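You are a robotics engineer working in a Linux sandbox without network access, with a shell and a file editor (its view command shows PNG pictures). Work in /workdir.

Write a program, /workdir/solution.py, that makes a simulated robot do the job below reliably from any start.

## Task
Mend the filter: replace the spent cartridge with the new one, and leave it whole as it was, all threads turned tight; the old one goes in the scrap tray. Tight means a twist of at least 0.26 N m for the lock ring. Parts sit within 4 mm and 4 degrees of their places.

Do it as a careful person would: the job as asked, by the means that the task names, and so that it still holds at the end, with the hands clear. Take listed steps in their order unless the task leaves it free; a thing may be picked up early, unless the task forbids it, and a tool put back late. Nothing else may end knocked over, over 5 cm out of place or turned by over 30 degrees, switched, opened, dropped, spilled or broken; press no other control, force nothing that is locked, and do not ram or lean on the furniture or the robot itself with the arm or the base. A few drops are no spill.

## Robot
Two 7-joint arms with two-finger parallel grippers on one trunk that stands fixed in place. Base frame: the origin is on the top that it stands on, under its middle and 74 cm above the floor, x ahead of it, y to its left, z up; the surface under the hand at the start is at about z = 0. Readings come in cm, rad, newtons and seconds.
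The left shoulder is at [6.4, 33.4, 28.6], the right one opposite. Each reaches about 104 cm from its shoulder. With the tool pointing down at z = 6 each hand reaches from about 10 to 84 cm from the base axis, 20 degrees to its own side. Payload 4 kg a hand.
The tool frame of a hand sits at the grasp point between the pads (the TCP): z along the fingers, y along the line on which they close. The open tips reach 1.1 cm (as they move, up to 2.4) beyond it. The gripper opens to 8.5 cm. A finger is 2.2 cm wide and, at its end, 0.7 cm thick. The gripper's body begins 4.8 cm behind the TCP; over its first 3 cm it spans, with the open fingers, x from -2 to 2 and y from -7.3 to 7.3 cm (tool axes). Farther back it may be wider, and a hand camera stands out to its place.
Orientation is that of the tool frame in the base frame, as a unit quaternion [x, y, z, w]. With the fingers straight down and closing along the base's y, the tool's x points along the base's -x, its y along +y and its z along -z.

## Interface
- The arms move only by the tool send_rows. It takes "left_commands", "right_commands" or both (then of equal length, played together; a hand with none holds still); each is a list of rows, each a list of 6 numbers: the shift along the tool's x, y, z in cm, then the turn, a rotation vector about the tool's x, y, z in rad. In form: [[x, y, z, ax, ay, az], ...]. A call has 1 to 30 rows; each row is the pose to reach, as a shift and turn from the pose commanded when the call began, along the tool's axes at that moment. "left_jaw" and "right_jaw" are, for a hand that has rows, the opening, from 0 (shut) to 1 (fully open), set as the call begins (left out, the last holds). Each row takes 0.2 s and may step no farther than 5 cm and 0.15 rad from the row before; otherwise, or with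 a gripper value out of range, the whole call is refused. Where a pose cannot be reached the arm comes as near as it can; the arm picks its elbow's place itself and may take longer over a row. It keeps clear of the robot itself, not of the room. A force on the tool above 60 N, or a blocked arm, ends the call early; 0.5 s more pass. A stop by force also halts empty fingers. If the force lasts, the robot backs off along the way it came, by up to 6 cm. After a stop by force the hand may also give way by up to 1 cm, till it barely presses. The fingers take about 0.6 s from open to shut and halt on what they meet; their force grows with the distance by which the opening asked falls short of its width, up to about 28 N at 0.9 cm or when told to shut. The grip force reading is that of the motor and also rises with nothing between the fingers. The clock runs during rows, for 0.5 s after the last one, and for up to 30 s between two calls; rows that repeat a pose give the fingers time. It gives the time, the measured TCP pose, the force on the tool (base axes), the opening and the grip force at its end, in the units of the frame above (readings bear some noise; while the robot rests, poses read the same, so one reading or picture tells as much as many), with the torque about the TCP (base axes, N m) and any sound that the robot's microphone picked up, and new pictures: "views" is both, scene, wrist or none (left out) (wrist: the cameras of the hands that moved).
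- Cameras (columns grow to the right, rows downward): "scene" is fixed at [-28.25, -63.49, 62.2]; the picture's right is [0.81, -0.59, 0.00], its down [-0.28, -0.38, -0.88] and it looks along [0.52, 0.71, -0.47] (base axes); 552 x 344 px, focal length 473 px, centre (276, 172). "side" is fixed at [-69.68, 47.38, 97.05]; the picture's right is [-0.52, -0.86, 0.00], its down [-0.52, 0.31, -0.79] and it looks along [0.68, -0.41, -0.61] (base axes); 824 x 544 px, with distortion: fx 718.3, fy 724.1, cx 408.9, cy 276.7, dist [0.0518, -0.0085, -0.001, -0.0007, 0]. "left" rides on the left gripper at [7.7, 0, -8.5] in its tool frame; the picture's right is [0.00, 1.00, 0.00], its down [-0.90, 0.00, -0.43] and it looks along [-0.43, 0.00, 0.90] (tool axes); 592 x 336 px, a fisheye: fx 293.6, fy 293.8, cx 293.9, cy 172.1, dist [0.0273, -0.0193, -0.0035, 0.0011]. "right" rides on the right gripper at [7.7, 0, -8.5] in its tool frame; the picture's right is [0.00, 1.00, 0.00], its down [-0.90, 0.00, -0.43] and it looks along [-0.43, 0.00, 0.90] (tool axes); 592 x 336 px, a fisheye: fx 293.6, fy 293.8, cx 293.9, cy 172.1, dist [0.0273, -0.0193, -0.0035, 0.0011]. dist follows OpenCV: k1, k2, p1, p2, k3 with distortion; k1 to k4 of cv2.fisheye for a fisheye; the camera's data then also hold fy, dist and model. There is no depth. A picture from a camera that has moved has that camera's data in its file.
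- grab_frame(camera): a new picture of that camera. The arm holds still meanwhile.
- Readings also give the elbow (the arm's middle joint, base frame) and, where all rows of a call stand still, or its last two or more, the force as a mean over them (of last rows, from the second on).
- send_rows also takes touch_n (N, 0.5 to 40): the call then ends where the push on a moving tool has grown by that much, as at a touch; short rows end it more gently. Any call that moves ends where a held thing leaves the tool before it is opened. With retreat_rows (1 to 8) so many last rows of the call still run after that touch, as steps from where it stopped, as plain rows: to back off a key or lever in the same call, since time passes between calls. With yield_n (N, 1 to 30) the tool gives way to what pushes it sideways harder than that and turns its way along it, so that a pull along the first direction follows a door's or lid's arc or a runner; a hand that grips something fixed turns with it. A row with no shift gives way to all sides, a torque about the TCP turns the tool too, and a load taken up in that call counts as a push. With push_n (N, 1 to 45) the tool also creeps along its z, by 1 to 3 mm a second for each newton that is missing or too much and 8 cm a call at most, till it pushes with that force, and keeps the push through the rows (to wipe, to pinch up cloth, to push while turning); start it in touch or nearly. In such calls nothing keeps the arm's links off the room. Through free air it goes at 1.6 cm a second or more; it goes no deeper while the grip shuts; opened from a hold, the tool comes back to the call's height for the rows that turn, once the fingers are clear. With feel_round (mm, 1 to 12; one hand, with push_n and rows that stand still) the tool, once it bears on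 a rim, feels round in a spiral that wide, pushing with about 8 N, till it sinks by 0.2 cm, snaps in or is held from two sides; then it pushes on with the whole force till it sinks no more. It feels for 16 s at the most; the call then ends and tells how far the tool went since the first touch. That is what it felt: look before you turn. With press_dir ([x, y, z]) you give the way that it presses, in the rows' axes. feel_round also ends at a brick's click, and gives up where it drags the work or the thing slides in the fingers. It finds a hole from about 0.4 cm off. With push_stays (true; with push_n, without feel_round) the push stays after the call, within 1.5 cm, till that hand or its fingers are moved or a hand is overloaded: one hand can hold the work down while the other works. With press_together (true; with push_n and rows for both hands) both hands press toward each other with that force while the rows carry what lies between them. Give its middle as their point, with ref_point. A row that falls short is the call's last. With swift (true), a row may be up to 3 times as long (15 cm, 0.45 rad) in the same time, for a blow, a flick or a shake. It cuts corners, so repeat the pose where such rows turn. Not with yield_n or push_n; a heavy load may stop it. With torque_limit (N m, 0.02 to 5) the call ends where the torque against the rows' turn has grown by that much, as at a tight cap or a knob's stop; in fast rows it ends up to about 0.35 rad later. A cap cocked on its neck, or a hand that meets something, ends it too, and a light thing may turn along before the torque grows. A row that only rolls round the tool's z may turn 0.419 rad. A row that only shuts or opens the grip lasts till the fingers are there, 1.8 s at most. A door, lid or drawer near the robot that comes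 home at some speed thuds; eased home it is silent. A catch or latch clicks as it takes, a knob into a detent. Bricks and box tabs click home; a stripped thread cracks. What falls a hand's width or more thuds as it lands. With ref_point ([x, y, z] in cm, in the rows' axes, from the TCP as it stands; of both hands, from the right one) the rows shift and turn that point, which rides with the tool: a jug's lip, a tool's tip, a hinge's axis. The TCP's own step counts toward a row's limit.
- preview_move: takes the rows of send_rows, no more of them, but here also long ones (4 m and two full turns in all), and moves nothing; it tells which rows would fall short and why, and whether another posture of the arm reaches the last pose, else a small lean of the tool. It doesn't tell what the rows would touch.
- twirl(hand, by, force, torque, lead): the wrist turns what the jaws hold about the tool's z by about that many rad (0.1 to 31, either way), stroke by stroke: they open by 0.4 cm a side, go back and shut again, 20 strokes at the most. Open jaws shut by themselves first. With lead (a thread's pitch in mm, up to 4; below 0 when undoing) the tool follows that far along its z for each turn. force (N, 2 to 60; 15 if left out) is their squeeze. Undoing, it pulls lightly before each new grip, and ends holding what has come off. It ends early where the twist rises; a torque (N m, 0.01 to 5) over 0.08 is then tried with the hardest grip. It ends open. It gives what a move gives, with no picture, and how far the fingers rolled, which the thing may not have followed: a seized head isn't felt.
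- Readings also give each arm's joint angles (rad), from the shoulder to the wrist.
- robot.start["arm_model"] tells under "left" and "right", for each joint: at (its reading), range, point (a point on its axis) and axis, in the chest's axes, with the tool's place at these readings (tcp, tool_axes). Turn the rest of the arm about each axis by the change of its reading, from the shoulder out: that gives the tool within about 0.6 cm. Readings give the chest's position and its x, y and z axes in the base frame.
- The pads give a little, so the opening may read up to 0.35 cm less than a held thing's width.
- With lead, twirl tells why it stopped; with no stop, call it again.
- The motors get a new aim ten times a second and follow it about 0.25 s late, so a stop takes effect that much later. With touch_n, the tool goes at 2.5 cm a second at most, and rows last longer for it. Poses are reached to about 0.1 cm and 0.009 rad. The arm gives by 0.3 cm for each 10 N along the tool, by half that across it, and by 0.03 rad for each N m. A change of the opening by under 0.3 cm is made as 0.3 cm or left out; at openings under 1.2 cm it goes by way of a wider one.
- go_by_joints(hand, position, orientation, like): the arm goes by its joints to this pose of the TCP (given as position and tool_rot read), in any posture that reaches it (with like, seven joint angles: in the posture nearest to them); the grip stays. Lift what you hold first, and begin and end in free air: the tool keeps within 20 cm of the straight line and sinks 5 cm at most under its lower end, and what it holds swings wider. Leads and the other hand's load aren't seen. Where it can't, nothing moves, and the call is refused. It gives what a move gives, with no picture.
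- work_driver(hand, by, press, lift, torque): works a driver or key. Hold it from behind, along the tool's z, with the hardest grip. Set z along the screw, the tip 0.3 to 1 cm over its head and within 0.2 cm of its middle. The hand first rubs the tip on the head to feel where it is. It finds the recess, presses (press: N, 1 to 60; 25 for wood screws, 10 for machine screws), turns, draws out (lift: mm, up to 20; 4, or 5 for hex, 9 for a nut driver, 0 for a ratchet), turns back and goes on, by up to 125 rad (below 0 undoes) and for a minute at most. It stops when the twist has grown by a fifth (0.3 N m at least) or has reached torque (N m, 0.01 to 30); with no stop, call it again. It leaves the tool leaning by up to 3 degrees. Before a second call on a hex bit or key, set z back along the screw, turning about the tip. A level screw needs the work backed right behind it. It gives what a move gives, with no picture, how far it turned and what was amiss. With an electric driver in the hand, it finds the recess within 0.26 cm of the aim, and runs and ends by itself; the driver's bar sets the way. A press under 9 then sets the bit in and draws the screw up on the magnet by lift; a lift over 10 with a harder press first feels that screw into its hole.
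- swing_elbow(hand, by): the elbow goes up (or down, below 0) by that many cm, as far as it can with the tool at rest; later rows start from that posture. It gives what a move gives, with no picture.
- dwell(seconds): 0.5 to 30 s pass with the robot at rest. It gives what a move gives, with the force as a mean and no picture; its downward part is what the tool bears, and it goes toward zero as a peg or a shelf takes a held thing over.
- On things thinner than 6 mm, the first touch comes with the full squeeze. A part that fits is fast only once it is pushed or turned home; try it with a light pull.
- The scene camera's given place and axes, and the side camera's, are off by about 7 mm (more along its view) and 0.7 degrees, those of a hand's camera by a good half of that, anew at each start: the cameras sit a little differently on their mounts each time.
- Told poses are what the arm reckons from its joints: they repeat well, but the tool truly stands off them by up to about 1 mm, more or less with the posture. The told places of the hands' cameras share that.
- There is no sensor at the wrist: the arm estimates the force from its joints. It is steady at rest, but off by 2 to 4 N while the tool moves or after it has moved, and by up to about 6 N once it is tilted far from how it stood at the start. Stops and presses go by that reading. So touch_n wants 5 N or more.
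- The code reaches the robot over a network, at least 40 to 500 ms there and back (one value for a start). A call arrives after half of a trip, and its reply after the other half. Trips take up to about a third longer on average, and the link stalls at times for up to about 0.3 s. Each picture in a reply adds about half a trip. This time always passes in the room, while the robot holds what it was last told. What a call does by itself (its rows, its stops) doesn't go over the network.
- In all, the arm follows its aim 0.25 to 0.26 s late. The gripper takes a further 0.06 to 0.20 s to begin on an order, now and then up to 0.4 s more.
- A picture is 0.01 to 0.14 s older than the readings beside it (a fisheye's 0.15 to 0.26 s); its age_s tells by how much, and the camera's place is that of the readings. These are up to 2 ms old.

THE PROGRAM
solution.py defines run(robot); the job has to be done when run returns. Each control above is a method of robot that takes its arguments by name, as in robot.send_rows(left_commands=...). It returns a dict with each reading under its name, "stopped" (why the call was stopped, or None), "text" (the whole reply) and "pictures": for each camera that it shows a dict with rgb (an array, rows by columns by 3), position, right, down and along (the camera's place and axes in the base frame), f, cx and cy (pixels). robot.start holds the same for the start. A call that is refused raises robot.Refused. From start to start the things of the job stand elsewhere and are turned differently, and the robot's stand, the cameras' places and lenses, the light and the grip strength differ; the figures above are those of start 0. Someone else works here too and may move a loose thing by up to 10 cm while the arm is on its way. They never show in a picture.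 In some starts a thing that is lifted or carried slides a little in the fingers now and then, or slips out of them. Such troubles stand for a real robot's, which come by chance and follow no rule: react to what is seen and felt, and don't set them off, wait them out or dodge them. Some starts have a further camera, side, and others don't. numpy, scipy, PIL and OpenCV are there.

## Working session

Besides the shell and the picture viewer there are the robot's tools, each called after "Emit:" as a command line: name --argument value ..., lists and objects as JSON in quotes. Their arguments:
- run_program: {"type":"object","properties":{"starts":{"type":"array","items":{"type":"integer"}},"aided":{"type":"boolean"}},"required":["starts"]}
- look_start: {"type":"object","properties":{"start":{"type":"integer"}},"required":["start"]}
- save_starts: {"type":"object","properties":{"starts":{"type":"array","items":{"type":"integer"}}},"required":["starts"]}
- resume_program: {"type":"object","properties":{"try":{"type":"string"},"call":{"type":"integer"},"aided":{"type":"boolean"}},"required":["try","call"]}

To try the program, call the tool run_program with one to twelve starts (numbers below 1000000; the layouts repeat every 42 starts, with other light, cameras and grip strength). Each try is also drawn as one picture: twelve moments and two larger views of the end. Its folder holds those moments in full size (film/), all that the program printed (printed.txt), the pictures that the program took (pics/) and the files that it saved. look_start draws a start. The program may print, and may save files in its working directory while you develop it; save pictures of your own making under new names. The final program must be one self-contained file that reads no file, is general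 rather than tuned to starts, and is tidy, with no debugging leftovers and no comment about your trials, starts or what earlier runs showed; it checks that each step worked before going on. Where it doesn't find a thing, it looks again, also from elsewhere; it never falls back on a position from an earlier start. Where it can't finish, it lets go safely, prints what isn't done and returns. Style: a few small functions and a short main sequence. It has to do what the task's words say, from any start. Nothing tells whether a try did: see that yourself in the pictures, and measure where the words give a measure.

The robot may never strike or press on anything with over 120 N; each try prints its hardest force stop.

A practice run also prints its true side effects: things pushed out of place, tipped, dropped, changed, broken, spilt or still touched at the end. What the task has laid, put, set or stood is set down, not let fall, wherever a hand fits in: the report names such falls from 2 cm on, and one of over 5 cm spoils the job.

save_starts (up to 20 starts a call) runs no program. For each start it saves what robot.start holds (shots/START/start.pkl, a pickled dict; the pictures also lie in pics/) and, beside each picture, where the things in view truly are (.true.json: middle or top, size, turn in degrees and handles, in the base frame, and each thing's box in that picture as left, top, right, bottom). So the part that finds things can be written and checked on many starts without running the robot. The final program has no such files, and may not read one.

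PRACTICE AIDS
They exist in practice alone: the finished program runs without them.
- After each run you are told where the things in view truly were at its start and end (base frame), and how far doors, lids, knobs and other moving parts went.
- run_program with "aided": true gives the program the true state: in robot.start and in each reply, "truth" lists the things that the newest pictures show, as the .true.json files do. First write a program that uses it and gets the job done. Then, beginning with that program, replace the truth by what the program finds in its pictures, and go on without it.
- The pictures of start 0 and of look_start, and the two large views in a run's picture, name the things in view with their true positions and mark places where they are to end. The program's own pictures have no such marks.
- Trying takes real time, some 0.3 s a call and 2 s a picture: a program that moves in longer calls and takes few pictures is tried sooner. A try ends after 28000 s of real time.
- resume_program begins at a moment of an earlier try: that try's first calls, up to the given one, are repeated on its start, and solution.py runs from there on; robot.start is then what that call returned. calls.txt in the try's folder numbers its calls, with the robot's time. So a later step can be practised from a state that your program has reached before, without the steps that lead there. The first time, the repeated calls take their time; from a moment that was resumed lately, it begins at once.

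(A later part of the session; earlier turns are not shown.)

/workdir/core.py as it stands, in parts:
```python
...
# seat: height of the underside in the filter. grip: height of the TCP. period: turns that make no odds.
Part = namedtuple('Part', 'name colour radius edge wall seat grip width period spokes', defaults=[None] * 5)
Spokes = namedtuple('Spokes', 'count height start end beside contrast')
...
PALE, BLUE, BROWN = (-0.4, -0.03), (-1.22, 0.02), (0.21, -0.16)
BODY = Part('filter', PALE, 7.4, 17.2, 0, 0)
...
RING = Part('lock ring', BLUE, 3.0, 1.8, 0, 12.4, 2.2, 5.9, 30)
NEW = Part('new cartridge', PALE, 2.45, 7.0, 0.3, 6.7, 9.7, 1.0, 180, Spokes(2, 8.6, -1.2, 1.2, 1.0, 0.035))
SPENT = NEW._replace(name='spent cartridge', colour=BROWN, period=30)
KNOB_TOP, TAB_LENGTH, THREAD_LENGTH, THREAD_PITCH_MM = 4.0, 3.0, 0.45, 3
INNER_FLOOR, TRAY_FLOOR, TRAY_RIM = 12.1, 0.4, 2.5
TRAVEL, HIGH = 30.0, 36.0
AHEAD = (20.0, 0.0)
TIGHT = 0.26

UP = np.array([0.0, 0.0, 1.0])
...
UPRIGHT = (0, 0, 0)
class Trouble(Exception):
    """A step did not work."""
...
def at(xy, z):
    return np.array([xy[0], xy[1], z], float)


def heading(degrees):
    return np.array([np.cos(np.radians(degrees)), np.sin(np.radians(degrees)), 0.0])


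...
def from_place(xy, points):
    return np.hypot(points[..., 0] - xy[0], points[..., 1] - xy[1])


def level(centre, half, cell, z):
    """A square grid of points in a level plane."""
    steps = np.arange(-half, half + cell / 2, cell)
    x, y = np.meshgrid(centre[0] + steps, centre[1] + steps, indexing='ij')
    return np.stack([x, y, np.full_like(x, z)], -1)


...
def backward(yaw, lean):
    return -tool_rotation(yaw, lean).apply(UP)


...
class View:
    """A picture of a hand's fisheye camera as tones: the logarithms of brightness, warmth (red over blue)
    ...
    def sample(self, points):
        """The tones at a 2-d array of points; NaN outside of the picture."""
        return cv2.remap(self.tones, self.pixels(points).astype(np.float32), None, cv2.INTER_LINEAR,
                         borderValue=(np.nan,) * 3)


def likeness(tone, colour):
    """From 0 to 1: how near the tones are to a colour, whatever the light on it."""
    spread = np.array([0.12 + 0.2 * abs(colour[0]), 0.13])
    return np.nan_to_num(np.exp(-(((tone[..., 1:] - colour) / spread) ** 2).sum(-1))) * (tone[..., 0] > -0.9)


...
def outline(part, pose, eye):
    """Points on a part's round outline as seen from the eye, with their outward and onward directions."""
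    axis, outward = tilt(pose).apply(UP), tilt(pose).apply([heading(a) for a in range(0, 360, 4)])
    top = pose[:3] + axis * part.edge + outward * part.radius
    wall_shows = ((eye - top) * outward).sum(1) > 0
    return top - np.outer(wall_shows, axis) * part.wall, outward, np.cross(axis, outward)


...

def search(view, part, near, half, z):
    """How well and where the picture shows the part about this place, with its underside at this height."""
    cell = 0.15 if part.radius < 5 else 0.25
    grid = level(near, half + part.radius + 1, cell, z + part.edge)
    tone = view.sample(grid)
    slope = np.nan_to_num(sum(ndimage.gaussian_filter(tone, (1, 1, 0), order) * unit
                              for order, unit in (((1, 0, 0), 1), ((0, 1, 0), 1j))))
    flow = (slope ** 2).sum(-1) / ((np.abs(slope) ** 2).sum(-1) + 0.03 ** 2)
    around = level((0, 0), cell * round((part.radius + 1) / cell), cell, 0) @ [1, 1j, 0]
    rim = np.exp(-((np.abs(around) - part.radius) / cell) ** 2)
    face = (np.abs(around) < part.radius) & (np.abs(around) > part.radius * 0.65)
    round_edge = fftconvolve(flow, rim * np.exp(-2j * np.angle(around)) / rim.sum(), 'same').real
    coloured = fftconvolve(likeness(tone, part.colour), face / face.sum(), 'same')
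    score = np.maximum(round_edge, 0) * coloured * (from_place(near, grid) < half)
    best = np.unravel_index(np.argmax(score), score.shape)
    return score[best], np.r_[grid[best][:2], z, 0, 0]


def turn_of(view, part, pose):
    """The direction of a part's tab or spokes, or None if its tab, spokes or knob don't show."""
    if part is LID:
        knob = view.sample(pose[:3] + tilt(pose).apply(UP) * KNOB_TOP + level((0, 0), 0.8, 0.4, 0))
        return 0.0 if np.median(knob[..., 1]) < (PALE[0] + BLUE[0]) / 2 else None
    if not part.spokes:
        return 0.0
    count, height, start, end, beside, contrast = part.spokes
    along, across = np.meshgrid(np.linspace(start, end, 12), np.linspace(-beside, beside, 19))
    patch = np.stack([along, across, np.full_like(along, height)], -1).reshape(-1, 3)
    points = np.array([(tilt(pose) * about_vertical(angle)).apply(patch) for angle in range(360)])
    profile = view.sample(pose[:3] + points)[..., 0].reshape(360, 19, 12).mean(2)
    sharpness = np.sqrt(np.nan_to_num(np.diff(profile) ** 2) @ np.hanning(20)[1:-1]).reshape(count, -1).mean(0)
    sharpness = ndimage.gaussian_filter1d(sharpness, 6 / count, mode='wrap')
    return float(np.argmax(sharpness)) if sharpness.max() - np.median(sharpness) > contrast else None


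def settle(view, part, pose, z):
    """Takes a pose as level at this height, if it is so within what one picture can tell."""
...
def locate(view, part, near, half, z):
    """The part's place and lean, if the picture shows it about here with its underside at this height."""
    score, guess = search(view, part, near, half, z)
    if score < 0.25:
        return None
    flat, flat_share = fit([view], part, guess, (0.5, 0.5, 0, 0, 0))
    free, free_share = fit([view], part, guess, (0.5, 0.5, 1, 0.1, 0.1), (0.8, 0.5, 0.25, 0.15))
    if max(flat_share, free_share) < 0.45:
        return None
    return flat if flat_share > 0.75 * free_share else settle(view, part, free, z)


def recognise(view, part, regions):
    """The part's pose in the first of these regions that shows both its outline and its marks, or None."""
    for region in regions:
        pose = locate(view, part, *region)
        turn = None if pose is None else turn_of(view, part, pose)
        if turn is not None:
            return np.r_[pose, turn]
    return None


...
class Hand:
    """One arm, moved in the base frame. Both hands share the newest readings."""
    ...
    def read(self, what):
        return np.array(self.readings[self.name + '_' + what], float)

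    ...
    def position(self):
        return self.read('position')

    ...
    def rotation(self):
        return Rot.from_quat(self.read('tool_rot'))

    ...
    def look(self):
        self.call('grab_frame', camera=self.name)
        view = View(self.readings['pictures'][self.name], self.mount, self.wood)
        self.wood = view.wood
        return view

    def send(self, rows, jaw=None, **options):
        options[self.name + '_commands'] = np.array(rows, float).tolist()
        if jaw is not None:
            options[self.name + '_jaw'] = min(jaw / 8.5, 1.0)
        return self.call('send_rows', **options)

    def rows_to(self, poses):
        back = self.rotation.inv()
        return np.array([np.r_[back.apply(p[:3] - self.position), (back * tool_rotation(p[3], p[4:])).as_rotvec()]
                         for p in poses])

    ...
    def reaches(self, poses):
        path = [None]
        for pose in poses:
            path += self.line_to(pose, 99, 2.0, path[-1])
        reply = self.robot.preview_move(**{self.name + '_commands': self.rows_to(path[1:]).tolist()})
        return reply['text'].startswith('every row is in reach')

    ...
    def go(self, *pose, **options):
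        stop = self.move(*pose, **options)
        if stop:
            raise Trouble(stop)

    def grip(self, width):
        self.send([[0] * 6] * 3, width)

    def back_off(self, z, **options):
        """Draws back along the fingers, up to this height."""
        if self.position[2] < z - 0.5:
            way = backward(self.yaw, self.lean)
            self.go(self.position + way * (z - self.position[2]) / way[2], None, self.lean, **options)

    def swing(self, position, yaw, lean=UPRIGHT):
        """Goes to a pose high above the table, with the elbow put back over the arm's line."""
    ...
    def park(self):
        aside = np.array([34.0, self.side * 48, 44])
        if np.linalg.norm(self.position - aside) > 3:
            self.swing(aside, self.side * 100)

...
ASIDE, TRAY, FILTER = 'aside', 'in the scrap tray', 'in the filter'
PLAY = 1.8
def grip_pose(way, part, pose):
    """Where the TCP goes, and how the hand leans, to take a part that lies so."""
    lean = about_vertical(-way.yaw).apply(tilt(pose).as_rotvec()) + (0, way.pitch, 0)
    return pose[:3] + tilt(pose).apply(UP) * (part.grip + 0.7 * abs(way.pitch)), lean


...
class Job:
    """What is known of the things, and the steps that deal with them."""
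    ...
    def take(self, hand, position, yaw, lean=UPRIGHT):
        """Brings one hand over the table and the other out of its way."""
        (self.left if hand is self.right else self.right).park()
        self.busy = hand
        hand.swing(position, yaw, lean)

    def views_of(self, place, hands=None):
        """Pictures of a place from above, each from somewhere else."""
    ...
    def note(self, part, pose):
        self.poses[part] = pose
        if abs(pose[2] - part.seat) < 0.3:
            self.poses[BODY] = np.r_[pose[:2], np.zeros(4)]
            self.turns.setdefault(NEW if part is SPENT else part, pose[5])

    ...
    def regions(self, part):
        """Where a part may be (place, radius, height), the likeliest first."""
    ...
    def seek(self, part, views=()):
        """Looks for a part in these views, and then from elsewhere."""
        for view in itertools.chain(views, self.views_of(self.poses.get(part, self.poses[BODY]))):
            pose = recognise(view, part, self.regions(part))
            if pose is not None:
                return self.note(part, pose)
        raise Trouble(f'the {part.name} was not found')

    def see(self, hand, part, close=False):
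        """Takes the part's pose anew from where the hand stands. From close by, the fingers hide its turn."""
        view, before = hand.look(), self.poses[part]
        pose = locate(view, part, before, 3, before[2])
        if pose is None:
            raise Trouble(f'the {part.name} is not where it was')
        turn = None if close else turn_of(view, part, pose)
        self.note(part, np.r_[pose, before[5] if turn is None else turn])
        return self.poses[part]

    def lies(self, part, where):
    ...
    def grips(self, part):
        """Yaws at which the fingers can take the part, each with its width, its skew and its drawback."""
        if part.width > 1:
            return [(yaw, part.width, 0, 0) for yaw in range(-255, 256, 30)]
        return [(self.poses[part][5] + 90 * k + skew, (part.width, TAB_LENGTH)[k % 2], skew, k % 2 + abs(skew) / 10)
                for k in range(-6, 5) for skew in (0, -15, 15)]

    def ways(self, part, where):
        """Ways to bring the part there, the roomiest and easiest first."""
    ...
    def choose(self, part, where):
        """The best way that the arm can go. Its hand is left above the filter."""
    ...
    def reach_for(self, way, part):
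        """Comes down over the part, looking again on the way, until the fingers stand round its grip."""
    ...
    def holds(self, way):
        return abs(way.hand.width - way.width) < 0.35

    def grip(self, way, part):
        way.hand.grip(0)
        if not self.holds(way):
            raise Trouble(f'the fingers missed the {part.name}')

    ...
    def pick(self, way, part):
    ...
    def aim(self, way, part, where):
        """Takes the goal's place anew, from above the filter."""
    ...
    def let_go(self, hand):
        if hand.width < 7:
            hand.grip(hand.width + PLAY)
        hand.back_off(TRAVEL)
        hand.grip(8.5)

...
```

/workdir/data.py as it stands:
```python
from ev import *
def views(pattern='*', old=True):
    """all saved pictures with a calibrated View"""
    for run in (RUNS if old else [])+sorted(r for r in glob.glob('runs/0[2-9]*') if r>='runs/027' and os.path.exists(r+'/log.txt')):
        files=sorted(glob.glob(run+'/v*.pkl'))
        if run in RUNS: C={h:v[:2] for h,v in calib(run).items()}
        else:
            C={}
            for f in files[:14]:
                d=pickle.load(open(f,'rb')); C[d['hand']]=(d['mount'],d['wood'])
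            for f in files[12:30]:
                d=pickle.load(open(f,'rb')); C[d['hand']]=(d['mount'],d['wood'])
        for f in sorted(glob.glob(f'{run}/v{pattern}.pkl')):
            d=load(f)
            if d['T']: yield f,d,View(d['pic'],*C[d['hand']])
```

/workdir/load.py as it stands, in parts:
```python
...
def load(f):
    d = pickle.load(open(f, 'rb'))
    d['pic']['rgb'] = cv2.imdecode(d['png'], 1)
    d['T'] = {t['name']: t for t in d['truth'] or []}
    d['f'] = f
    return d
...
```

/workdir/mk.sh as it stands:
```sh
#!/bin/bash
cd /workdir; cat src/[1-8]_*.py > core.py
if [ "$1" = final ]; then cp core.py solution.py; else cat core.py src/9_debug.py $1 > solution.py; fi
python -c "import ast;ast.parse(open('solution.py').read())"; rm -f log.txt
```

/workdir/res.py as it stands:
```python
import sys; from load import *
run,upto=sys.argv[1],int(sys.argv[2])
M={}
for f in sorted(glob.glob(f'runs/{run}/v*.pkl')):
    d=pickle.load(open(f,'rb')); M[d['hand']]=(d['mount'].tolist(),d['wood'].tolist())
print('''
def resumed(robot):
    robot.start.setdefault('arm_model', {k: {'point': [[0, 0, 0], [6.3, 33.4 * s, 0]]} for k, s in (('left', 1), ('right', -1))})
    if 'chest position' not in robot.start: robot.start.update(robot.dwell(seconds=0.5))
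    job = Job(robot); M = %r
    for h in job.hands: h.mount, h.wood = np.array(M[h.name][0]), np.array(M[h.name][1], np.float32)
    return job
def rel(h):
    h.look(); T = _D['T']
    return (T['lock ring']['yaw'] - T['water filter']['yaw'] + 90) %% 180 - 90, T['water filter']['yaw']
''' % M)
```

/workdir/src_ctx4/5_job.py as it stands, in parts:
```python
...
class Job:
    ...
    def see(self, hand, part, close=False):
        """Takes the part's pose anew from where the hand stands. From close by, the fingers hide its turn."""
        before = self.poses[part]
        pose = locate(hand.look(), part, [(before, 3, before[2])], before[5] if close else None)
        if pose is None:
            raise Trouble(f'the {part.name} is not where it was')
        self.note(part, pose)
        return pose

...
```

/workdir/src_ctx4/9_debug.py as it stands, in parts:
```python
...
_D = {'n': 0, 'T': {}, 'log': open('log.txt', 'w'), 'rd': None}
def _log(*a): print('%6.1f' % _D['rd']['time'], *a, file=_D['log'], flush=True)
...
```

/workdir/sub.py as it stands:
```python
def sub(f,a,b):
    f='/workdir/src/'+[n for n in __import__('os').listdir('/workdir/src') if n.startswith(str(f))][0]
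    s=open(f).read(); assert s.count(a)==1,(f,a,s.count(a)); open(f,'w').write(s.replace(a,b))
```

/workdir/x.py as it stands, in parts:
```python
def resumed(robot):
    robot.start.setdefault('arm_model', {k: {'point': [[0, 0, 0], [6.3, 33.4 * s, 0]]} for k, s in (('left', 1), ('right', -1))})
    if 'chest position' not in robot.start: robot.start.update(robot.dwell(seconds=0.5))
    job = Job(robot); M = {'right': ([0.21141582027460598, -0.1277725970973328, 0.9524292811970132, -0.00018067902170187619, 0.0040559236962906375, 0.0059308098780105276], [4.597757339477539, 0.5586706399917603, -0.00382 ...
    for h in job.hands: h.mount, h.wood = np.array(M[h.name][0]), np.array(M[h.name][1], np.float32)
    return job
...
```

Emit:
resume_program --try "032_start1" --call 2 --aided true

```text
start 1: the program ran to its end; ended at 90 s after 59 calls; force stops 0; side effects: none; picture: runs/033_start1/film.png
truly, at the start (base frame, cm): new cartridge middle [5.4, -11.5, 4.3], turned -36.0 degrees; grit sieve middle [16.5, 3.0, 16.6], turned -90.0 degrees; filter lid middle [16.5, 3.0, 18.9], turned -90.0 degrees; scrap top [16.5, 19.5, 0.4], turned -90.0 degrees; leaflet middle [39.4, -12.1, 13.3], turned -83.0 degrees; water filter middle [15.0, 3.0, 8.6], turned -90.0 degrees; scrap tray middle [16.5, 19.5, 1.3], turned -90.0 degrees; strainer basket middle [25.0, 44.5, 3.7], turned -90.0 degrees
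truly, at the end (base frame, cm): new cartridge middle [5.4, -11.5, 4.3], turned -36.0 degrees; grit sieve middle [16.5, 3.0, 16.6], turned -90.0 degrees; filter lid middle [16.5, 3.0, 18.9], turned -90.0 degrees; scrap top [16.5, 19.5, 0.4], turned -90.0 degrees; water filter middle [15.0, 3.0, 8.6], turned -90.0 degrees; leaflet middle [39.4, -12.1, 13.3], turned -83.0 degrees; juice bottle middle [31.5, -46.5, 6.4], turned -90.0 degrees; juice bottle middle [31.5, -55.0, 6.4], turned -90.0 degrees; juice bottle middle [23.5, -46.5, 6.4], turned -90.0 degrees; scrap tray middle [16.5, 19.5, 1.3], turned -90.0 degrees; juice bottle middle [23.5, -55.0, 6.4], turned -90.0 degrees; juice bottle middle [15.5, -46.5, 6.4], turned -90.0 degrees; juice bottle middle [15.5, -55.0, 6.4], turned -90.0 degrees
right [20. 12. 33.] 95 no
right [22.  8. 34.] 80 [ 0.47  0.51  0.02  2.53 -1.85  1.55  3.04] [ 24.5  -24.21  65.3 ] -80.35846784381467 [0.   1.57 0.  ]
   + + + + + + + + + + + + + +
right [22. 15. 36.] 100 no
right [22.  0. 36.] 70 [ 0.54  0.49  0.52  2.43 -1.36  1.87  2.94] [ 23.61 -23.21  65.51] -70.07696680320505 [0.   1.57 0.  ]
T right [22.  0. 36.] go_by_joints was refused: it found no way there; nothing moved
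left [ 20. -12.  33.] 95 no
left [22. -8. 34.] 80 [ 0.55  0.51  0.12  2.53 -1.84  1.6   3.03] [23.81 22.72 65.29] 80.13002814644851 [-0.    1.57  0.  ]
   + + + + + + + + + + + + + +
left [ 22. -15.  36.] 100 no
left [22.  0. 36.] 70 [ 0.54  0.49  0.52  2.43 -1.36  1.87  2.93] [23.58 23.19 65.59] 69.85133453979446 [-0.    1.57  0.  ]
T left [22.  0. 36.] go_by_joints was refused: it found no way there; nothing moved
```

```bash
cd /workdir; python res.py 032_start1 0 > x.py; cat >> x.py <<'EOF'
def run(robot):
    job = resumed(robot)
    for holder, taker in (job.hands, job.hands[::-1]):
        s = holder.side
        for P, back, y0 in (((22, -8, 36), 80, 180), ((20, -10, 36), 70, 220), ((20, -10, 36), 70, 150)):
            P = np.array([P[0], s * P[1], P[2]], float); yaw = s * (back + 180)
            try:
                job.take(holder, np.array([18., 0, 40]), s * y0)
                ok = holder.reaches([np.r_[P, yaw, 0, -np.pi / 2, 0]])
                if not ok: print(holder.name, P, back, y0, 'no'); continue
                holder.go(P, yaw, (0, -np.pi / 2, 0), jaw=3.8)
                print(holder.name, P, back, y0, holder.read('joint angles'), holder.read('elbow'), holder.yaw, holder.lean)
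                for y in (10, 100, 190):
                    try: taker.swing(at(P, P[2] + 18), -s * y); print('   swing ok', y)
                    except Trouble as t: print('   ', t)
                res = []
                for y in range(-120, 271, 30):
                    y = -s * y
                    res.append(''.join('+' if taker.reaches([np.r_[at(P, P[2] + 18), y, 0, 0, 0], np.r_[at(P, P[2] + dz), y, 0, 0, 0]]) else '-' for dz in (6.2,)))
                print('  ', ' '.join(res))
                taker.park()
                holder.go(holder.position - holder.rotation.apply(UP) * 6, yaw, (0, -np.pi / 2, 0))
                holder.park()
            except Trouble as t:
                print('T', holder.name, P, t)
                taker.park()
                holder.go(np.array([18., 0, HIGH]), s * y0)
EOF
./mk.sh x.py
```

```text
(no output)
```

Emit:
resume_program --try "032_start1" --call 2 --aided true

```text
start 1: the program ran to its end; ended at 303 s after 142 calls; force stops 0; side effects: none; picture: runs/034_start1/film.png
truly, at the start (base frame, cm): new cartridge middle [5.4, -11.5, 4.3], turned -36.0 degrees; grit sieve middle [16.5, 3.0, 16.6], turned -90.0 degrees; filter lid middle [16.5, 3.0, 18.9], turned -90.0 degrees; scrap top [16.5, 19.5, 0.4], turned -90.0 degrees; leaflet middle [39.4, -12.1, 13.3], turned -83.0 degrees; water filter middle [15.0, 3.0, 8.6], turned -90.0 degrees; scrap tray middle [16.5, 19.5, 1.3], turned -90.0 degrees; strainer basket middle [25.0, 44.5, 3.7], turned -90.0 degrees
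truly, at the end (base frame, cm): new cartridge middle [5.4, -11.5, 4.3], turned -36.0 degrees; grit sieve middle [16.5, 3.0, 16.6], turned -90.0 degrees; filter lid middle [16.5, 3.0, 18.9], turned -90.0 degrees; scrap top [16.5, 19.5, 0.4], turned -90.0 degrees; juice bottle middle [31.5, -46.5, 6.4], turned -90.0 degrees; leaflet middle [47.9, 57.0, 13.3], turned -90.0 degrees; juice bottle middle [31.5, -55.0, 6.4], turned -90.0 degrees; juice bottle middle [23.5, -46.5, 6.4], turned -90.0 degrees; juice bottle middle [23.5, -55.0, 6.4], turned -90.0 degrees; pusher middle [28.0, 56.0, 4.5], turned -90.0 degrees; strainer basket middle [25.0, 44.5, 3.7], turned -90.0 degrees; juice bottle middle [15.5, -46.5, 6.4], turned -90.0 degrees; juice bottle middle [15.5, -55.0, 6.4], turned -90.0 degrees
right [22.  8. 36.] 80 180 [ 0.59  0.42  0.18  2.52 -1.83  1.59 -0.22] [ 20.68 -23.7   66.9 ] -260.1497102607188 [ 0.   -1.57  0.  ]
   swing ok 10
   swing ok 100
   swing ok 190
   - - + - - + + + + + + + + +
right [20. 10. 36.] 70 220 [ 0.65  0.47  0.18  2.39 -1.73  1.61 -0.3 ] [ 21.7  -21.8   66.02] -250.5286982385324 [ 0.01 -1.57  0.  ]
   swing ok 10
   swing ok 100
   swing ok 190
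   - - + - - + + + + + + + + +
right [20. 10. 36.] 70 150 [ 0.61  0.47  0.13  2.38 -1.73  1.58 -0.3 ] [ 21.92 -22.4   66.09] -250.07696680320507 [ 0.   -1.57  0.  ]
   swing ok 10
   swing ok 100
   swing ok 190
   - - + - - + + + + + + + + +
left [22. -8. 36.] 80 180 [ 0.59  0.42  0.18  2.52 -1.83  1.58 -0.21] [20.79 23.79 66.9 ] 259.5696910888429 [ 0.01 -1.57  0.  ]
   swing ok 10
   swing ok 100
   swing ok 190
   - - - - - + + + + + + + + +
left [ 20. -10.  36.] 70 220 [ 0.65  0.47  0.18  2.38 -1.73  1.61 -0.3 ] [21.69 21.78 65.98] 249.8513345397945 [-0.   -1.57  0.  ]
   swing ok 10
   swing ok 100
   swing ok 190
   - - + - - + + + + + + + + +
left [ 20. -10.  36.] 70 150 [ 0.61  0.47  0.13  2.38 -1.73  1.59 -0.3 ] [22.01 22.4  65.99] 249.9441824651504 [-0.   -1.57  0.  ]
   swing ok 10
   swing ok 100
   swing ok 190
   - - + - - + + + + + + + + +
```

```bash
cd /workdir; cat > e1.py <<'EOF'
from sub import sub
sub(1,"""Part = namedtuple('Part', 'name colour radius edge wall seat grip width period spokes', defaults=[None] * 5)""",
"""Part = namedtuple('Part', 'name colour radius edge wall seat grip width period spokes lying', defaults=[None] * 5)""")
sub(1,"""KNOB_TOP, TAB_LENGTH,""","""TOPPLED = {part: Part(part.name, part.colour, 4.5, 4.4, 0, 25, 2.3, 4.15, 30, lying=True) for part in (NEW, SPENT)}
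KNOB_TOP, TAB_LENGTH,""")
sub(1,"AHEAD = (20.0, 0.0)\n","AHEAD = (20.0, 0.0)\nCARTRIDGE_MIDDLE = 4.3\n")
sub(2,'''def search(view, part, near, half, z):
    """How well and where the picture shows the part about this place, with its underside at this height."""
    cell = 0.15 if part.radius < 5 else 0.25
    grid = level(near, half + part.radius + 1, cell, z + part.edge)
    tone = view.sample(grid)
    slope = np.nan_to_num(sum(ndimage.gaussian_filter(tone, (1, 1, 0), order) * unit
                              for order, unit in (((1, 0, 0), 1), ((0, 1, 0), 1j))))
    flow = (slope ** 2).sum(-1) / ((np.abs(slope) ** 2).sum(-1) + 0.03 ** 2)
    around = level((0, 0), cell * round((part.radius + 1) / cell), cell, 0) @ [1, 1j, 0]
    rim = np.exp(-((np.abs(around) - part.radius) / cell) ** 2)
    face = (np.abs(around) < part.radius) & (np.abs(around) > part.radius * 0.65)
    round_edge = fftconvolve(flow, rim * np.exp(-2j * np.angle(around)) / rim.sum(), 'same').real
    coloured = fftconvolve(likeness(tone, part.colour), face / face.sum(), 'same')
    score = np.maximum(round_edge, 0) * coloured * (from_place(near, grid) < half)
''','''def edge_flow(tone):
    """A complex number for each cell: up to 1 in size on an edge, at twice the angle of the edge's normal."""
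    slope = np.nan_to_num(sum(ndimage.gaussian_filter(tone, (1, 1, 0), order) * unit
                              for order, unit in (((1, 0, 0), 1), ((0, 1, 0), 1j))))
    return (slope ** 2).sum(-1) / ((np.abs(slope) ** 2).sum(-1) + 0.03 ** 2)


def mean_under(image, mask, normal=0):
    """The mean of an image under a mask laid at each cell; of an edge flow, its share along this normal."""
    return fftconvolve(image, (mask * np.exp(-2j * normal))[::-1, ::-1] / mask.sum(), 'same').real


def search(view, part, near, half, z):
    """How well and where the picture shows the part about this place, with its underside at this height."""
    cell = 0.15 if part.radius < 5 else 0.25
    grid = level(near, half + part.radius + 1, cell, z + part.edge)
    tone = view.sample(grid)
    around = level((0, 0), cell * round((part.radius + 1) / cell), cell, 0) @ [1, 1j, 0]
    rim = np.exp(-((np.abs(around) - part.radius) / cell) ** 2)
    face = (np.abs(around) < part.radius) & (np.abs(around) > part.radius * 0.65)
    score = np.maximum(mean_under(edge_flow(tone), rim, np.angle(around)), 0)
    score *= mean_under(likeness(tone, part.colour), face) * (from_place(near, grid) < half)
''')
sub(2,'''    """The direction of a part's tab or spokes, or None if its tab, spokes or knob don't show."""''','''    """The direction of a part's tab or spokes, or NaN if its tab, spokes or knob don't show."""''')
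sub(2,"(PALE[0] + BLUE[0]) / 2 else None","(PALE[0] + BLUE[0]) / 2 else np.nan")
sub(2,"> contrast else None","> contrast else np.nan")
sub(2,'''    """The part's place and lean, if the picture shows it about here with its underside at this height."""
''','''    """The part's pose, if the picture shows it about here with its underside at this height."""
    if part.lying:
        return locate_toppled(view, part, near, half, z)
''')
sub(2,'''    return flat if flat_share > 0.75 * free_share else settle(view, part, free, z)
''','''    pose = flat if flat_share > 0.75 * free_share else settle(view, part, free, z)
    return np.r_[pose, turn_of(view, part, pose)]


def locate_toppled(view, part, near, half, z):
    """A cartridge on its side shows two straight flanks, its colour, and a dark band toward its tab."""
    grid = level(near, half + 5, 0.2, z + part.grip)
    flow, top = edge_flow(view.sample(grid)), view.sample(grid + UP * 1.7)
    coloured, light = likeness(top, part.colour), np.nan_to_num(top[..., 0])
    found = []
    for turn in range(0, 360, 8):
        around = level((0, 0), 4.4, 0.2, 0)
        along, across = around @ heading(turn), around @ heading(turn + 90)
        body, band = ((np.abs(along - middle) < reach) & (np.abs(across) < 1.1) for middle, reach in ((-1.9, 1.9), (1, 0.5)))
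        flanks = [np.exp(-((way * across - 2.1 - 0.07 * along) / 0.3) ** 2) * (np.abs(along + 1) < 3) for way in (1, -1)]
        score = np.min([mean_under(flow, flank, np.radians(turn + 90)) for flank in flanks], 0).clip(0)
        score *= mean_under(coloured, body) * np.tanh(2 * (mean_under(light, body) - mean_under(light, band)))
        best = np.unravel_index(np.argmax(score * (from_place(near, grid) < half)), score.shape)
        found.append((score[best], *at(grid[best], z), 0, 0, turn))
    score, *pose = max(found)
    locate_toppled.score = score
    return np.array(pose) if score > 0.2 else None
''')
sub(2,'''        turn = None if pose is None else turn_of(view, part, pose)
        if turn is not None:
            return np.r_[pose, turn]
''','''        if pose is not None and np.isfinite(pose[5]):
            return pose
''')
sub(5,'''        turn = None if close else turn_of(view, part, pose)
        self.note(part, np.r_[pose, before[5] if turn is None else turn])
        return self.poses[part]
''','''        if close or np.isnan(pose[5]):
            pose[5] = before[5]
        self.note(part, pose)
        return pose
''')
sub(5,'''        view, before = hand.look(), self.poses[part]
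        pose = locate(view, part, before, 3, before[2])
''','''        before = self.poses[part]
        pose = locate(hand.look(), part, before, 3, before[2])
''')
EOF
python e1.py; ./mk.sh; cat > ev7.py <<'EOF'
from data import *
for f in sorted(glob.glob('runs/030_start7/v0[4-7]*pkl')):
    d=load(f); v=View(d['pic'],d['mount'],d['wood']); t0=time.time()
    p=locate_toppled(v,TOPPLED[NEW],(8,-20),24,0); t=d['T'].get('new cartridge')
    print(f[-28:-4],'%.2f'%locate_toppled.score,p,t and t['centre'],'%.1f'%(time.time()-t0))
EOF
python ev7.py
```

```text
start7/v040_left_see_new 0.52 [  3.2 -38.8   0.    0.    0.  272. ] [4.4, -23.2, 4.3] 0.9
art7/v041_left_viewsof_x 0.68 [  9.8 -25.6   0.    0.    0.  328. ] [9.9, -25.5, 2.2] 0.9
start7/v042_left_aim_new 0.43 [  6.8   1.4   0.    0.    0.  272. ] [9.9, -25.5, 2.2] 1.0
start7/v043_left_see_new 0.60 [  9.8 -25.6   0.    0.    0.  320. ] [9.9, -25.5, 2.2] 0.9
art7/v044_left_viewsof_x 0.32 [ 10.2 -25.6   0.    0.    0.  312. ] [9.9, -25.5, 2.2] 1.0
tart7/v045_right_aim_new 0.40 [-12.6 -32.    0.    0.    0.   72. ] [9.9, -25.5, 2.2] 0.8
tart7/v046_right_see_new 0.54 [  2.6 -35.6   0.    0.    0.  272. ] [9.9, -25.5, 2.2] 0.9
rt7/v047_right_viewsof_x 0.43 [ 10.4 -25.8   0.    0.    0.  320. ] [9.9, -25.5, 2.2] 0.8
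start7/v048_left_aim_new 0.41 [  7.2   0.8   0.    0.    0.  280. ] [9.9, -25.5, 2.2] 0.9
start7/v049_left_see_new 0.65 [  9.8 -25.6   0.    0.    0.  328. ] [9.9, -25.5, 2.2] 0.9
art7/v050_left_viewsof_x 0.66 [  9.8 -25.6   0.    0.    0.  328. ] [9.9, -25.5, 2.2] 0.8
tart7/v051_right_aim_loc 0.40 [ 10.4 -25.8   0.    0.    0.  320. ] [9.9, -25.5, 2.2] 1.1
tart7/v052_right_see_loc 0.57 [  5.6 -27.4   0.    0.    0.  288. ] [9.9, -25.5, 2.2] 0.9
tart7/v053_right_see_loc 0.57 [  2.4   2.4   0.    0.    0.  296. ] [9.9, -25.5, 2.2] 0.9
tart7/v054_right_see_loc 0.04 None [9.9, -25.5, 2.2] 0.9
7/v055_right_setdown_loc 0.47 [ 23.2 -28.8   0.    0.    0.  280. ] [9.9, -25.5, 2.2] 1.0
tart7/v056_right_see_loc 0.47 [ 18.6 -29.2   0.    0.    0.  288. ] [9.9, -25.5, 2.2] 0.9
tart7/v057_right_see_loc 0.25 [  8.4   1.8   0.    0.    0.  272. ] [9.9, -25.5, 2.2] 0.9
tart7/v058_right_see_loc 0.26 [  8.2   2.4   0.    0.    0.  272. ] [9.9, -25.5, 2.2] 0.9
tart7/v059_right_see_loc 0.27 [  8.    2.6   0.    0.    0.  272. ] [9.9, -25.5, 2.2] 0.8
tart7/v060_right_see_loc 0.27 [  8.4   2.    0.    0.    0.  272. ] [9.9, -25.5, 2.2] 0.9
tart7/v061_right_see_loc 0.25 [  8.2   2.4   0.    0.    0.  272. ] [9.9, -25.5, 2.2] 0.8
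tart7/v062_right_see_loc 0.34 [  8.2   2.6   0.    0.    0.  272. ] [9.9, -25.5, 2.2] 0.9
tart7/v063_right_aim_sie 0.47 [ 10.6 -25.8   0.    0.    0.  320. ] [9.9, -25.5, 2.2] 0.8
tart7/v064_right_see_sie 0.27 [ 17.8  -5.2   0.    0.    0.  112. ] [9.9, -25.5, 2.2] 0.8
tart7/v065_right_see_sie 0.00 None [9.9, -25.5, 2.2] 0.8
tart7/v066_right_see_sie 0.00 None [9.9, -25.5, 2.2] 0.8
7/v067_right_setdown_sie 0.54 [ 13.8 -19.8   0.    0.    0.  304. ] [9.9, -25.5, 2.2] 0.8
tart7/v068_right_see_sie 0.42 [ 10.4 -25.8   0.    0.    0.  312. ] [9.9, -25.5, 2.2] 0.8
start7/v069_left_aim_lid 0.52 [  9.8 -25.6   0.    0.    0.  320. ] [9.9, -25.5, 2.2] 0.8
start7/v070_left_see_lid 0.63 [ 10.  -25.6   0.    0.    0.  320. ] [9.9, -25.5, 2.2] 1.0
start7/v071_left_see_lid 0.57 [ 10.  -25.8   0.    0.    0.  320. ] [9.9, -25.5, 2.2] 0.9
start7/v072_left_see_lid 0.49 [  9.8 -25.8   0.    0.    0.  320. ] [9.9, -25.5, 2.2] 0.8
t7/v073_left_setdown_lid 0.49 [  9.8 -25.6   0.    0.    0.  320. ] [9.9, -25.5, 2.2] 1.0
start7/v074_left_see_lid 0.44 [  9.8 -25.6   0.    0.    0.  320. ] [9.9, -25.5, 2.2] 0.9
```

```bash
cd /workdir; cat > e1.py <<'EOF'
from sub import sub
sub(1,"""# Heights count from a part's underside. edge, wall: top and depth of its widest round outline.
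# seat: height of the underside in the filter. grip: height of the TCP. period: turns that make no odds.
Part = namedtuple('Part', 'name colour radius edge wall seat grip width period spokes lying', defaults=[None] * 5)
""",'''
class Part(namedtuple('Part', 'name colour radius edge wall seat grip width period spokes lying', defaults=[None] * 5)):
    """Heights count from a part's underside. edge, wall: top and depth of its widest round outline.
    seat: height of the underside in the filter. grip: height of the TCP. period: turns that make no odds.
    A part is the same one whether it stands or lies."""

    def __eq__(self, other):
        return self.name == other.name

    def __hash__(self):
        return hash(self.name)


''')
sub(1,"Part(part.name, part.colour, 4.5, 4.4, 0, 25, 2.3, 4.15, 30, lying=True)","Part(part.name, part.colour, 4.5, 4.4, 0, 13.2, 2.3, 4.15, 30, lying=True)")
sub(3,"if part is not but and pose[2]","if part.name != but.name and pose[2]")
sub(3,"        if part is RING:\n","        if part.grip < 2.5:\n")
sub(5,'''        self.poses, self.turns = {}, {}
''','''        self.poses, self.turns = {}, {}
        self.winds = itertools.cycle((-70, 20, 100))

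    def other(self, hand):
        return self.left if hand is self.right else self.right
''')
sub(5,"        (self.left if hand is self.right else self.right).park()\n","        self.other(hand).park()\n")
sub(5,'''        for wind, hand in itertools.product((-70, 20, 100), hands or self.hands[::-self.busy.side]):
''','''        hands = hands or [self.busy, self.other(self.busy)]
        for wind, hand in ((wind, hand) for wind in itertools.islice(self.winds, 3) for hand in hands):
''')
sub(5,'''        if abs(pose[2] - part.seat) < 0.3:
''','''        if abs(pose[2] - part.seat) < 0.3 and not part.lying:
''')
sub(5,'''        heights = (part.seat, part.seat + 1.5, BODY.edge) + (INNER_FLOOR,) * (part.radius < 5)
        in_filter = [(body, 6, z) for z in heights if from_place(body, last) < BODY.radius + part.radius + 3]
        return [(last, 12, last[2])] + in_filter + [(last, 24, 0), (last, 24, 1.5)]
''','''        heights = (part.seat, part.seat + 1.5, BODY.edge) + (INNER_FLOOR,) * (part.radius < 5)
        in_filter = [(body, 6, z) for z in heights if from_place(body, last) < BODY.radius + part.radius + 3]
        if part.lying:
            return [(last, 24, 0)] + in_filter[:1]
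        return [(last, 12, last[2])] + in_filter + [(last, 24, 0), (last, 24, 1.5)]
''')
sub(5,'''        """Looks for a part in these views, and then from elsewhere."""
        for view in itertools.chain(views, self.views_of(self.poses.get(part, self.poses[BODY]))):
            pose = recognise(view, part, self.regions(part))
            if pose is not None:
                return self.note(part, pose)
''','''        """Looks for a part in these views, and then from elsewhere. Gives it as it is found: upright or toppled."""
        forms = [part, TOPPLED[part]] if part in TOPPLED and part in self.poses else [part]
        for view in itertools.chain(views, self.views_of(self.poses.get(part, self.poses[BODY]))):
            for form in forms:
                pose = recognise(view, form, self.regions(form))
                if pose is not None:
                    self.note(form, pose)
                    return form
''')
sub(5,'''        seat = at(self.poses[BODY], part.seat + THREAD_LENGTH * (part is RING))
''','''        seat = at(self.poses[BODY], TRAVEL - 5 if part.lying else part.seat + THREAD_LENGTH * (part is RING))
''')
sub(5,'''    def grips(self, part):
        """Yaws at which the fingers can take the part, each with its width, its skew and its drawback."""
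''','''    def grips(self, part, where):
        """Yaws at which the fingers can take the part, each with its width, its skew and its drawback."""
        if part.lying:
            return [(self.poses[part][5] + k, part.width, 0, 0) for k in range(-720, 361, 360 if where == FILTER else 180)]
''')
sub(5,"self.grips(part))","self.grips(part, where))")
sub(5,"for pitch in (0,) if part is RING else","for pitch in (0,) if part.grip < 2.5 else")
sub(5,'''        for gap in (None, 7, 3.2):
            point, lean = grip_pose(way, part, self.poses[part])
            hand.go(point + backward(way.yaw, lean) * (gap or TRAVEL - point[2]), way.yaw, lean,
                    jaw=way.width + PLAY if gap == 3.2 else 8.5)
            pose = self.see(hand, part, close=gap == 3.2)
''','''        for gap in (max(TRAVEL - planned[2] - part.grip, 12), 7, 4.5 if part.lying else 3.2):
            point, lean = grip_pose(way, part, self.poses[part])
            hand.go(point + backward(way.yaw, lean) * gap, way.yaw, lean, jaw=way.width + PLAY if gap < 7 else 8.5)
            pose = self.see(hand, part, close=gap < 7)
''')
sub(5,"        if np.linalg.norm(hand.position - point) > 0.6:\n","        if np.linalg.norm(hand.position - point) > (2.2 if part.lying else 0.6):\n")
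sub(5,'''        if share < 0.4 or np.linalg.norm(pose - expected) < 0.35:
''','''        if part.lying or share < 0.4 or np.linalg.norm(pose - expected) < 0.35:
''')
sub(5,'''    def carry(self, way, part):
        """Brings the picked part to its goal, or else back to where it came from."""
        source = self.poses[part][:3]
        try:
            if not''','''    def hand_over(self, way):
        """Turns the toppled new cartridge upright in the air, where the other hand takes it by its tab."""
        holder, taker = way.hand, self.other(way.hand)
        holder.back_off(HIGH)
        holder.go(at(AHEAD, HIGH), holder.side * 180)
        holder.go(at((20, holder.side * -10), HIGH), holder.side * 250, (0, -np.pi / 2, 0))
        place = holder.position - UP * CARTRIDGE_MIDDLE
        for yaw in (100, 190, 10):
            taker.swing(place + UP * 22, taker.side * yaw)
            pose = recognise(taker.look(), NEW, [(place, 3, place[2])])
            if pose is not None:
                self.note(NEW, pose)
                way = next(way for way in self.ways(NEW, FILTER) if way.hand is taker)
                self.reach_for(way, NEW)
                self.grip(way, NEW)
                holder.grip(8.5)
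                holder.go(holder.position + backward(holder.yaw, holder.lean) * 10, None, holder.lean)
                holder.park()
                self.busy = taker
                return way
        raise Trouble('the new cartridge does not show in the hand')

    def carry(self, way, part):
        """Brings the picked part to its goal, or else back to where it came from."""
        source = self.poses[part][:3]
        try:
            if part.lying and way.goal[2] > 5:
                way, part = self.hand_over(way), NEW
            if not''')
sub(5,'''        except Trouble:
            if self.holds(way):
                if way.goal[2] == 0:
''','''        except Trouble:
            self.let_go(self.other(way.hand))
            self.other(way.hand).park()
            if self.holds(way):
                if way.goal[2] == 0:
''')
sub(5,'''        way.hand.grip(8.5)
        self.see(way.hand, part)
''','''        way.hand.grip(8.5)
        self.see(way.hand, part)
        return part
''')
sub(5,'''        lost = part not in self.poses
        for _ in range(7):
            if lost:
                self.seek(part)
            way = self.choose(part, where) or self.choose(part, ASIDE)
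            if way is None:
                raise Trouble(f'no hand can take the {part.name}')
            lost = False
            try:
                way = self.aim(way, part, where)
                self.pick(way, part)
                self.carry(way, part)
                if self.lies(part, where):
                    return
            except Trouble as trouble:
                print(f'Looking again: {trouble}')
                self.let_go(way.hand)
                lost = True
        raise Trouble(f'the {part.name} could not be put {where}')
''','''        form = part if part in self.poses else self.seek(part)
        for _ in range(8):
            way = self.choose(form, where) or self.choose(form, ASIDE)
            try:
                if way is None:
                    raise Trouble(f'no hand can take the {part.name}')
                way = self.aim(way, form, where)
                self.pick(way, form)
                form = self.carry(way, form)
                if self.lies(form, where):
                    return
            except Trouble as trouble:
                print(f'Looking again: {trouble}')
                self.let_go(self.busy)
                form = self.seek(part)
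        if not self.lies(form, where):
            raise Trouble(f'the {part.name} could not be put {where}')
''')
sub(5,'''        if hand.width < 7:
            hand.grip(hand.width + PLAY)
        hand.back_off(TRAVEL)
        hand.grip(8.5)
''','''        if hand.width < 8:
            hand.grip(hand.width + PLAY)
            hand.back_off(max(TRAVEL, hand.position[2] + 5))
            hand.grip(8.5)
        hand.back_off(TRAVEL)
''')
EOF
python e1.py
cat >> src/9_debug.py <<'EOF'
# emulated slips (practice only): DROPS = [(part name, goal kind, segment, fraction)]
DROPS = []
_move = Hand.move
def _m(self, position, yaw=None, lean=UPRIGHT, step=3.0, **options):
    f = sys._getframe(1); names = []; part = way = None
    while f:
        names.append(f.f_code.co_name)
        if f.f_code.co_name in ('pick', 'set_down') and part is None: part, way = f.f_locals['part'], f.f_locals['way']; top = f.f_code.co_name
        f = f.f_back
    if DROPS and part is not None and 'reach_for' not in names and 'release' not in names:
        if top == 'pick': _D['seg'] = 0
        else: _D['seg'] = _D.get('seg', 0) + 1
        name, to_filter, seg, frac = DROPS[0]
        if part.name.startswith(name) and (way.goal[2] > 5) == to_filter and seg == _D['seg']:
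            DROPS.pop(0); y0 = self.yaw; l0 = self.lean
            p = self.position + (position - self.position) * frac
            self.go(p, y0 + ((y0 if yaw is None else yaw) - y0) * frac, l0)
            d = (position - p); d = d / max(np.linalg.norm(d), 1e-6) * min(np.linalg.norm(d), 6)
            self.send(self.rows_to([np.r_[p + d * k / 3, self.yaw, l0] for k in (1, 2, 3)]), self.width + 1.0)
            self.grip(0); _log('  DROPPED', part.name, p)
            return 'the held thing left the tool (emulated)'
    return _move(self, position, yaw, lean, step, **options)
Hand.move = _m
_init = Job.__init__
PLANS = {}
def _i(self, robot):
    _init(self, robot)
    import os
    key = int(re.findall(r'start(\d+)', os.getcwd())[-1]) if re.findall(r'start(\d+)', os.getcwd()) else None
    print('cwd', os.getcwd()) if key is None and PLANS else None
    DROPS.extend(PLANS.get(key, PLANS.get('all', [])))
Job.__init__ = _i
import re
EOF
python - <<'EOF'
from sub import sub
sub(9,"    c = np.array(t['centre']) - UP * half\n","    c = np.array(t['centre']) - UP * (2.2 if part.lying else half)\n")
sub(9,"part.name[:3], pose[:3], 'tilt","part.name[:3] + ('-lying %.2f' % locate_toppled.score if part.lying else ''), pose[:3], 'tilt")
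EOF
cat > x.py <<'EOF'
PLANS = {1: [('spent', False, 2, 0.7), ('new', True, 1, 0.6)], 4: [('spent', False, 2, 0.3), ('new', True, 2, 0.2)], 3: [('spent', False, 3, 0.3), ('new', True, 1, 0.9)], 6: [('spent', False, 1, 0.8), ('new', True, 2, 0.5)], 'all': [('spent', False, 2, 0.7), ('new', True, 1, 0.6)]}
EOF
./mk.sh x.py
```

```text
(no output)
```

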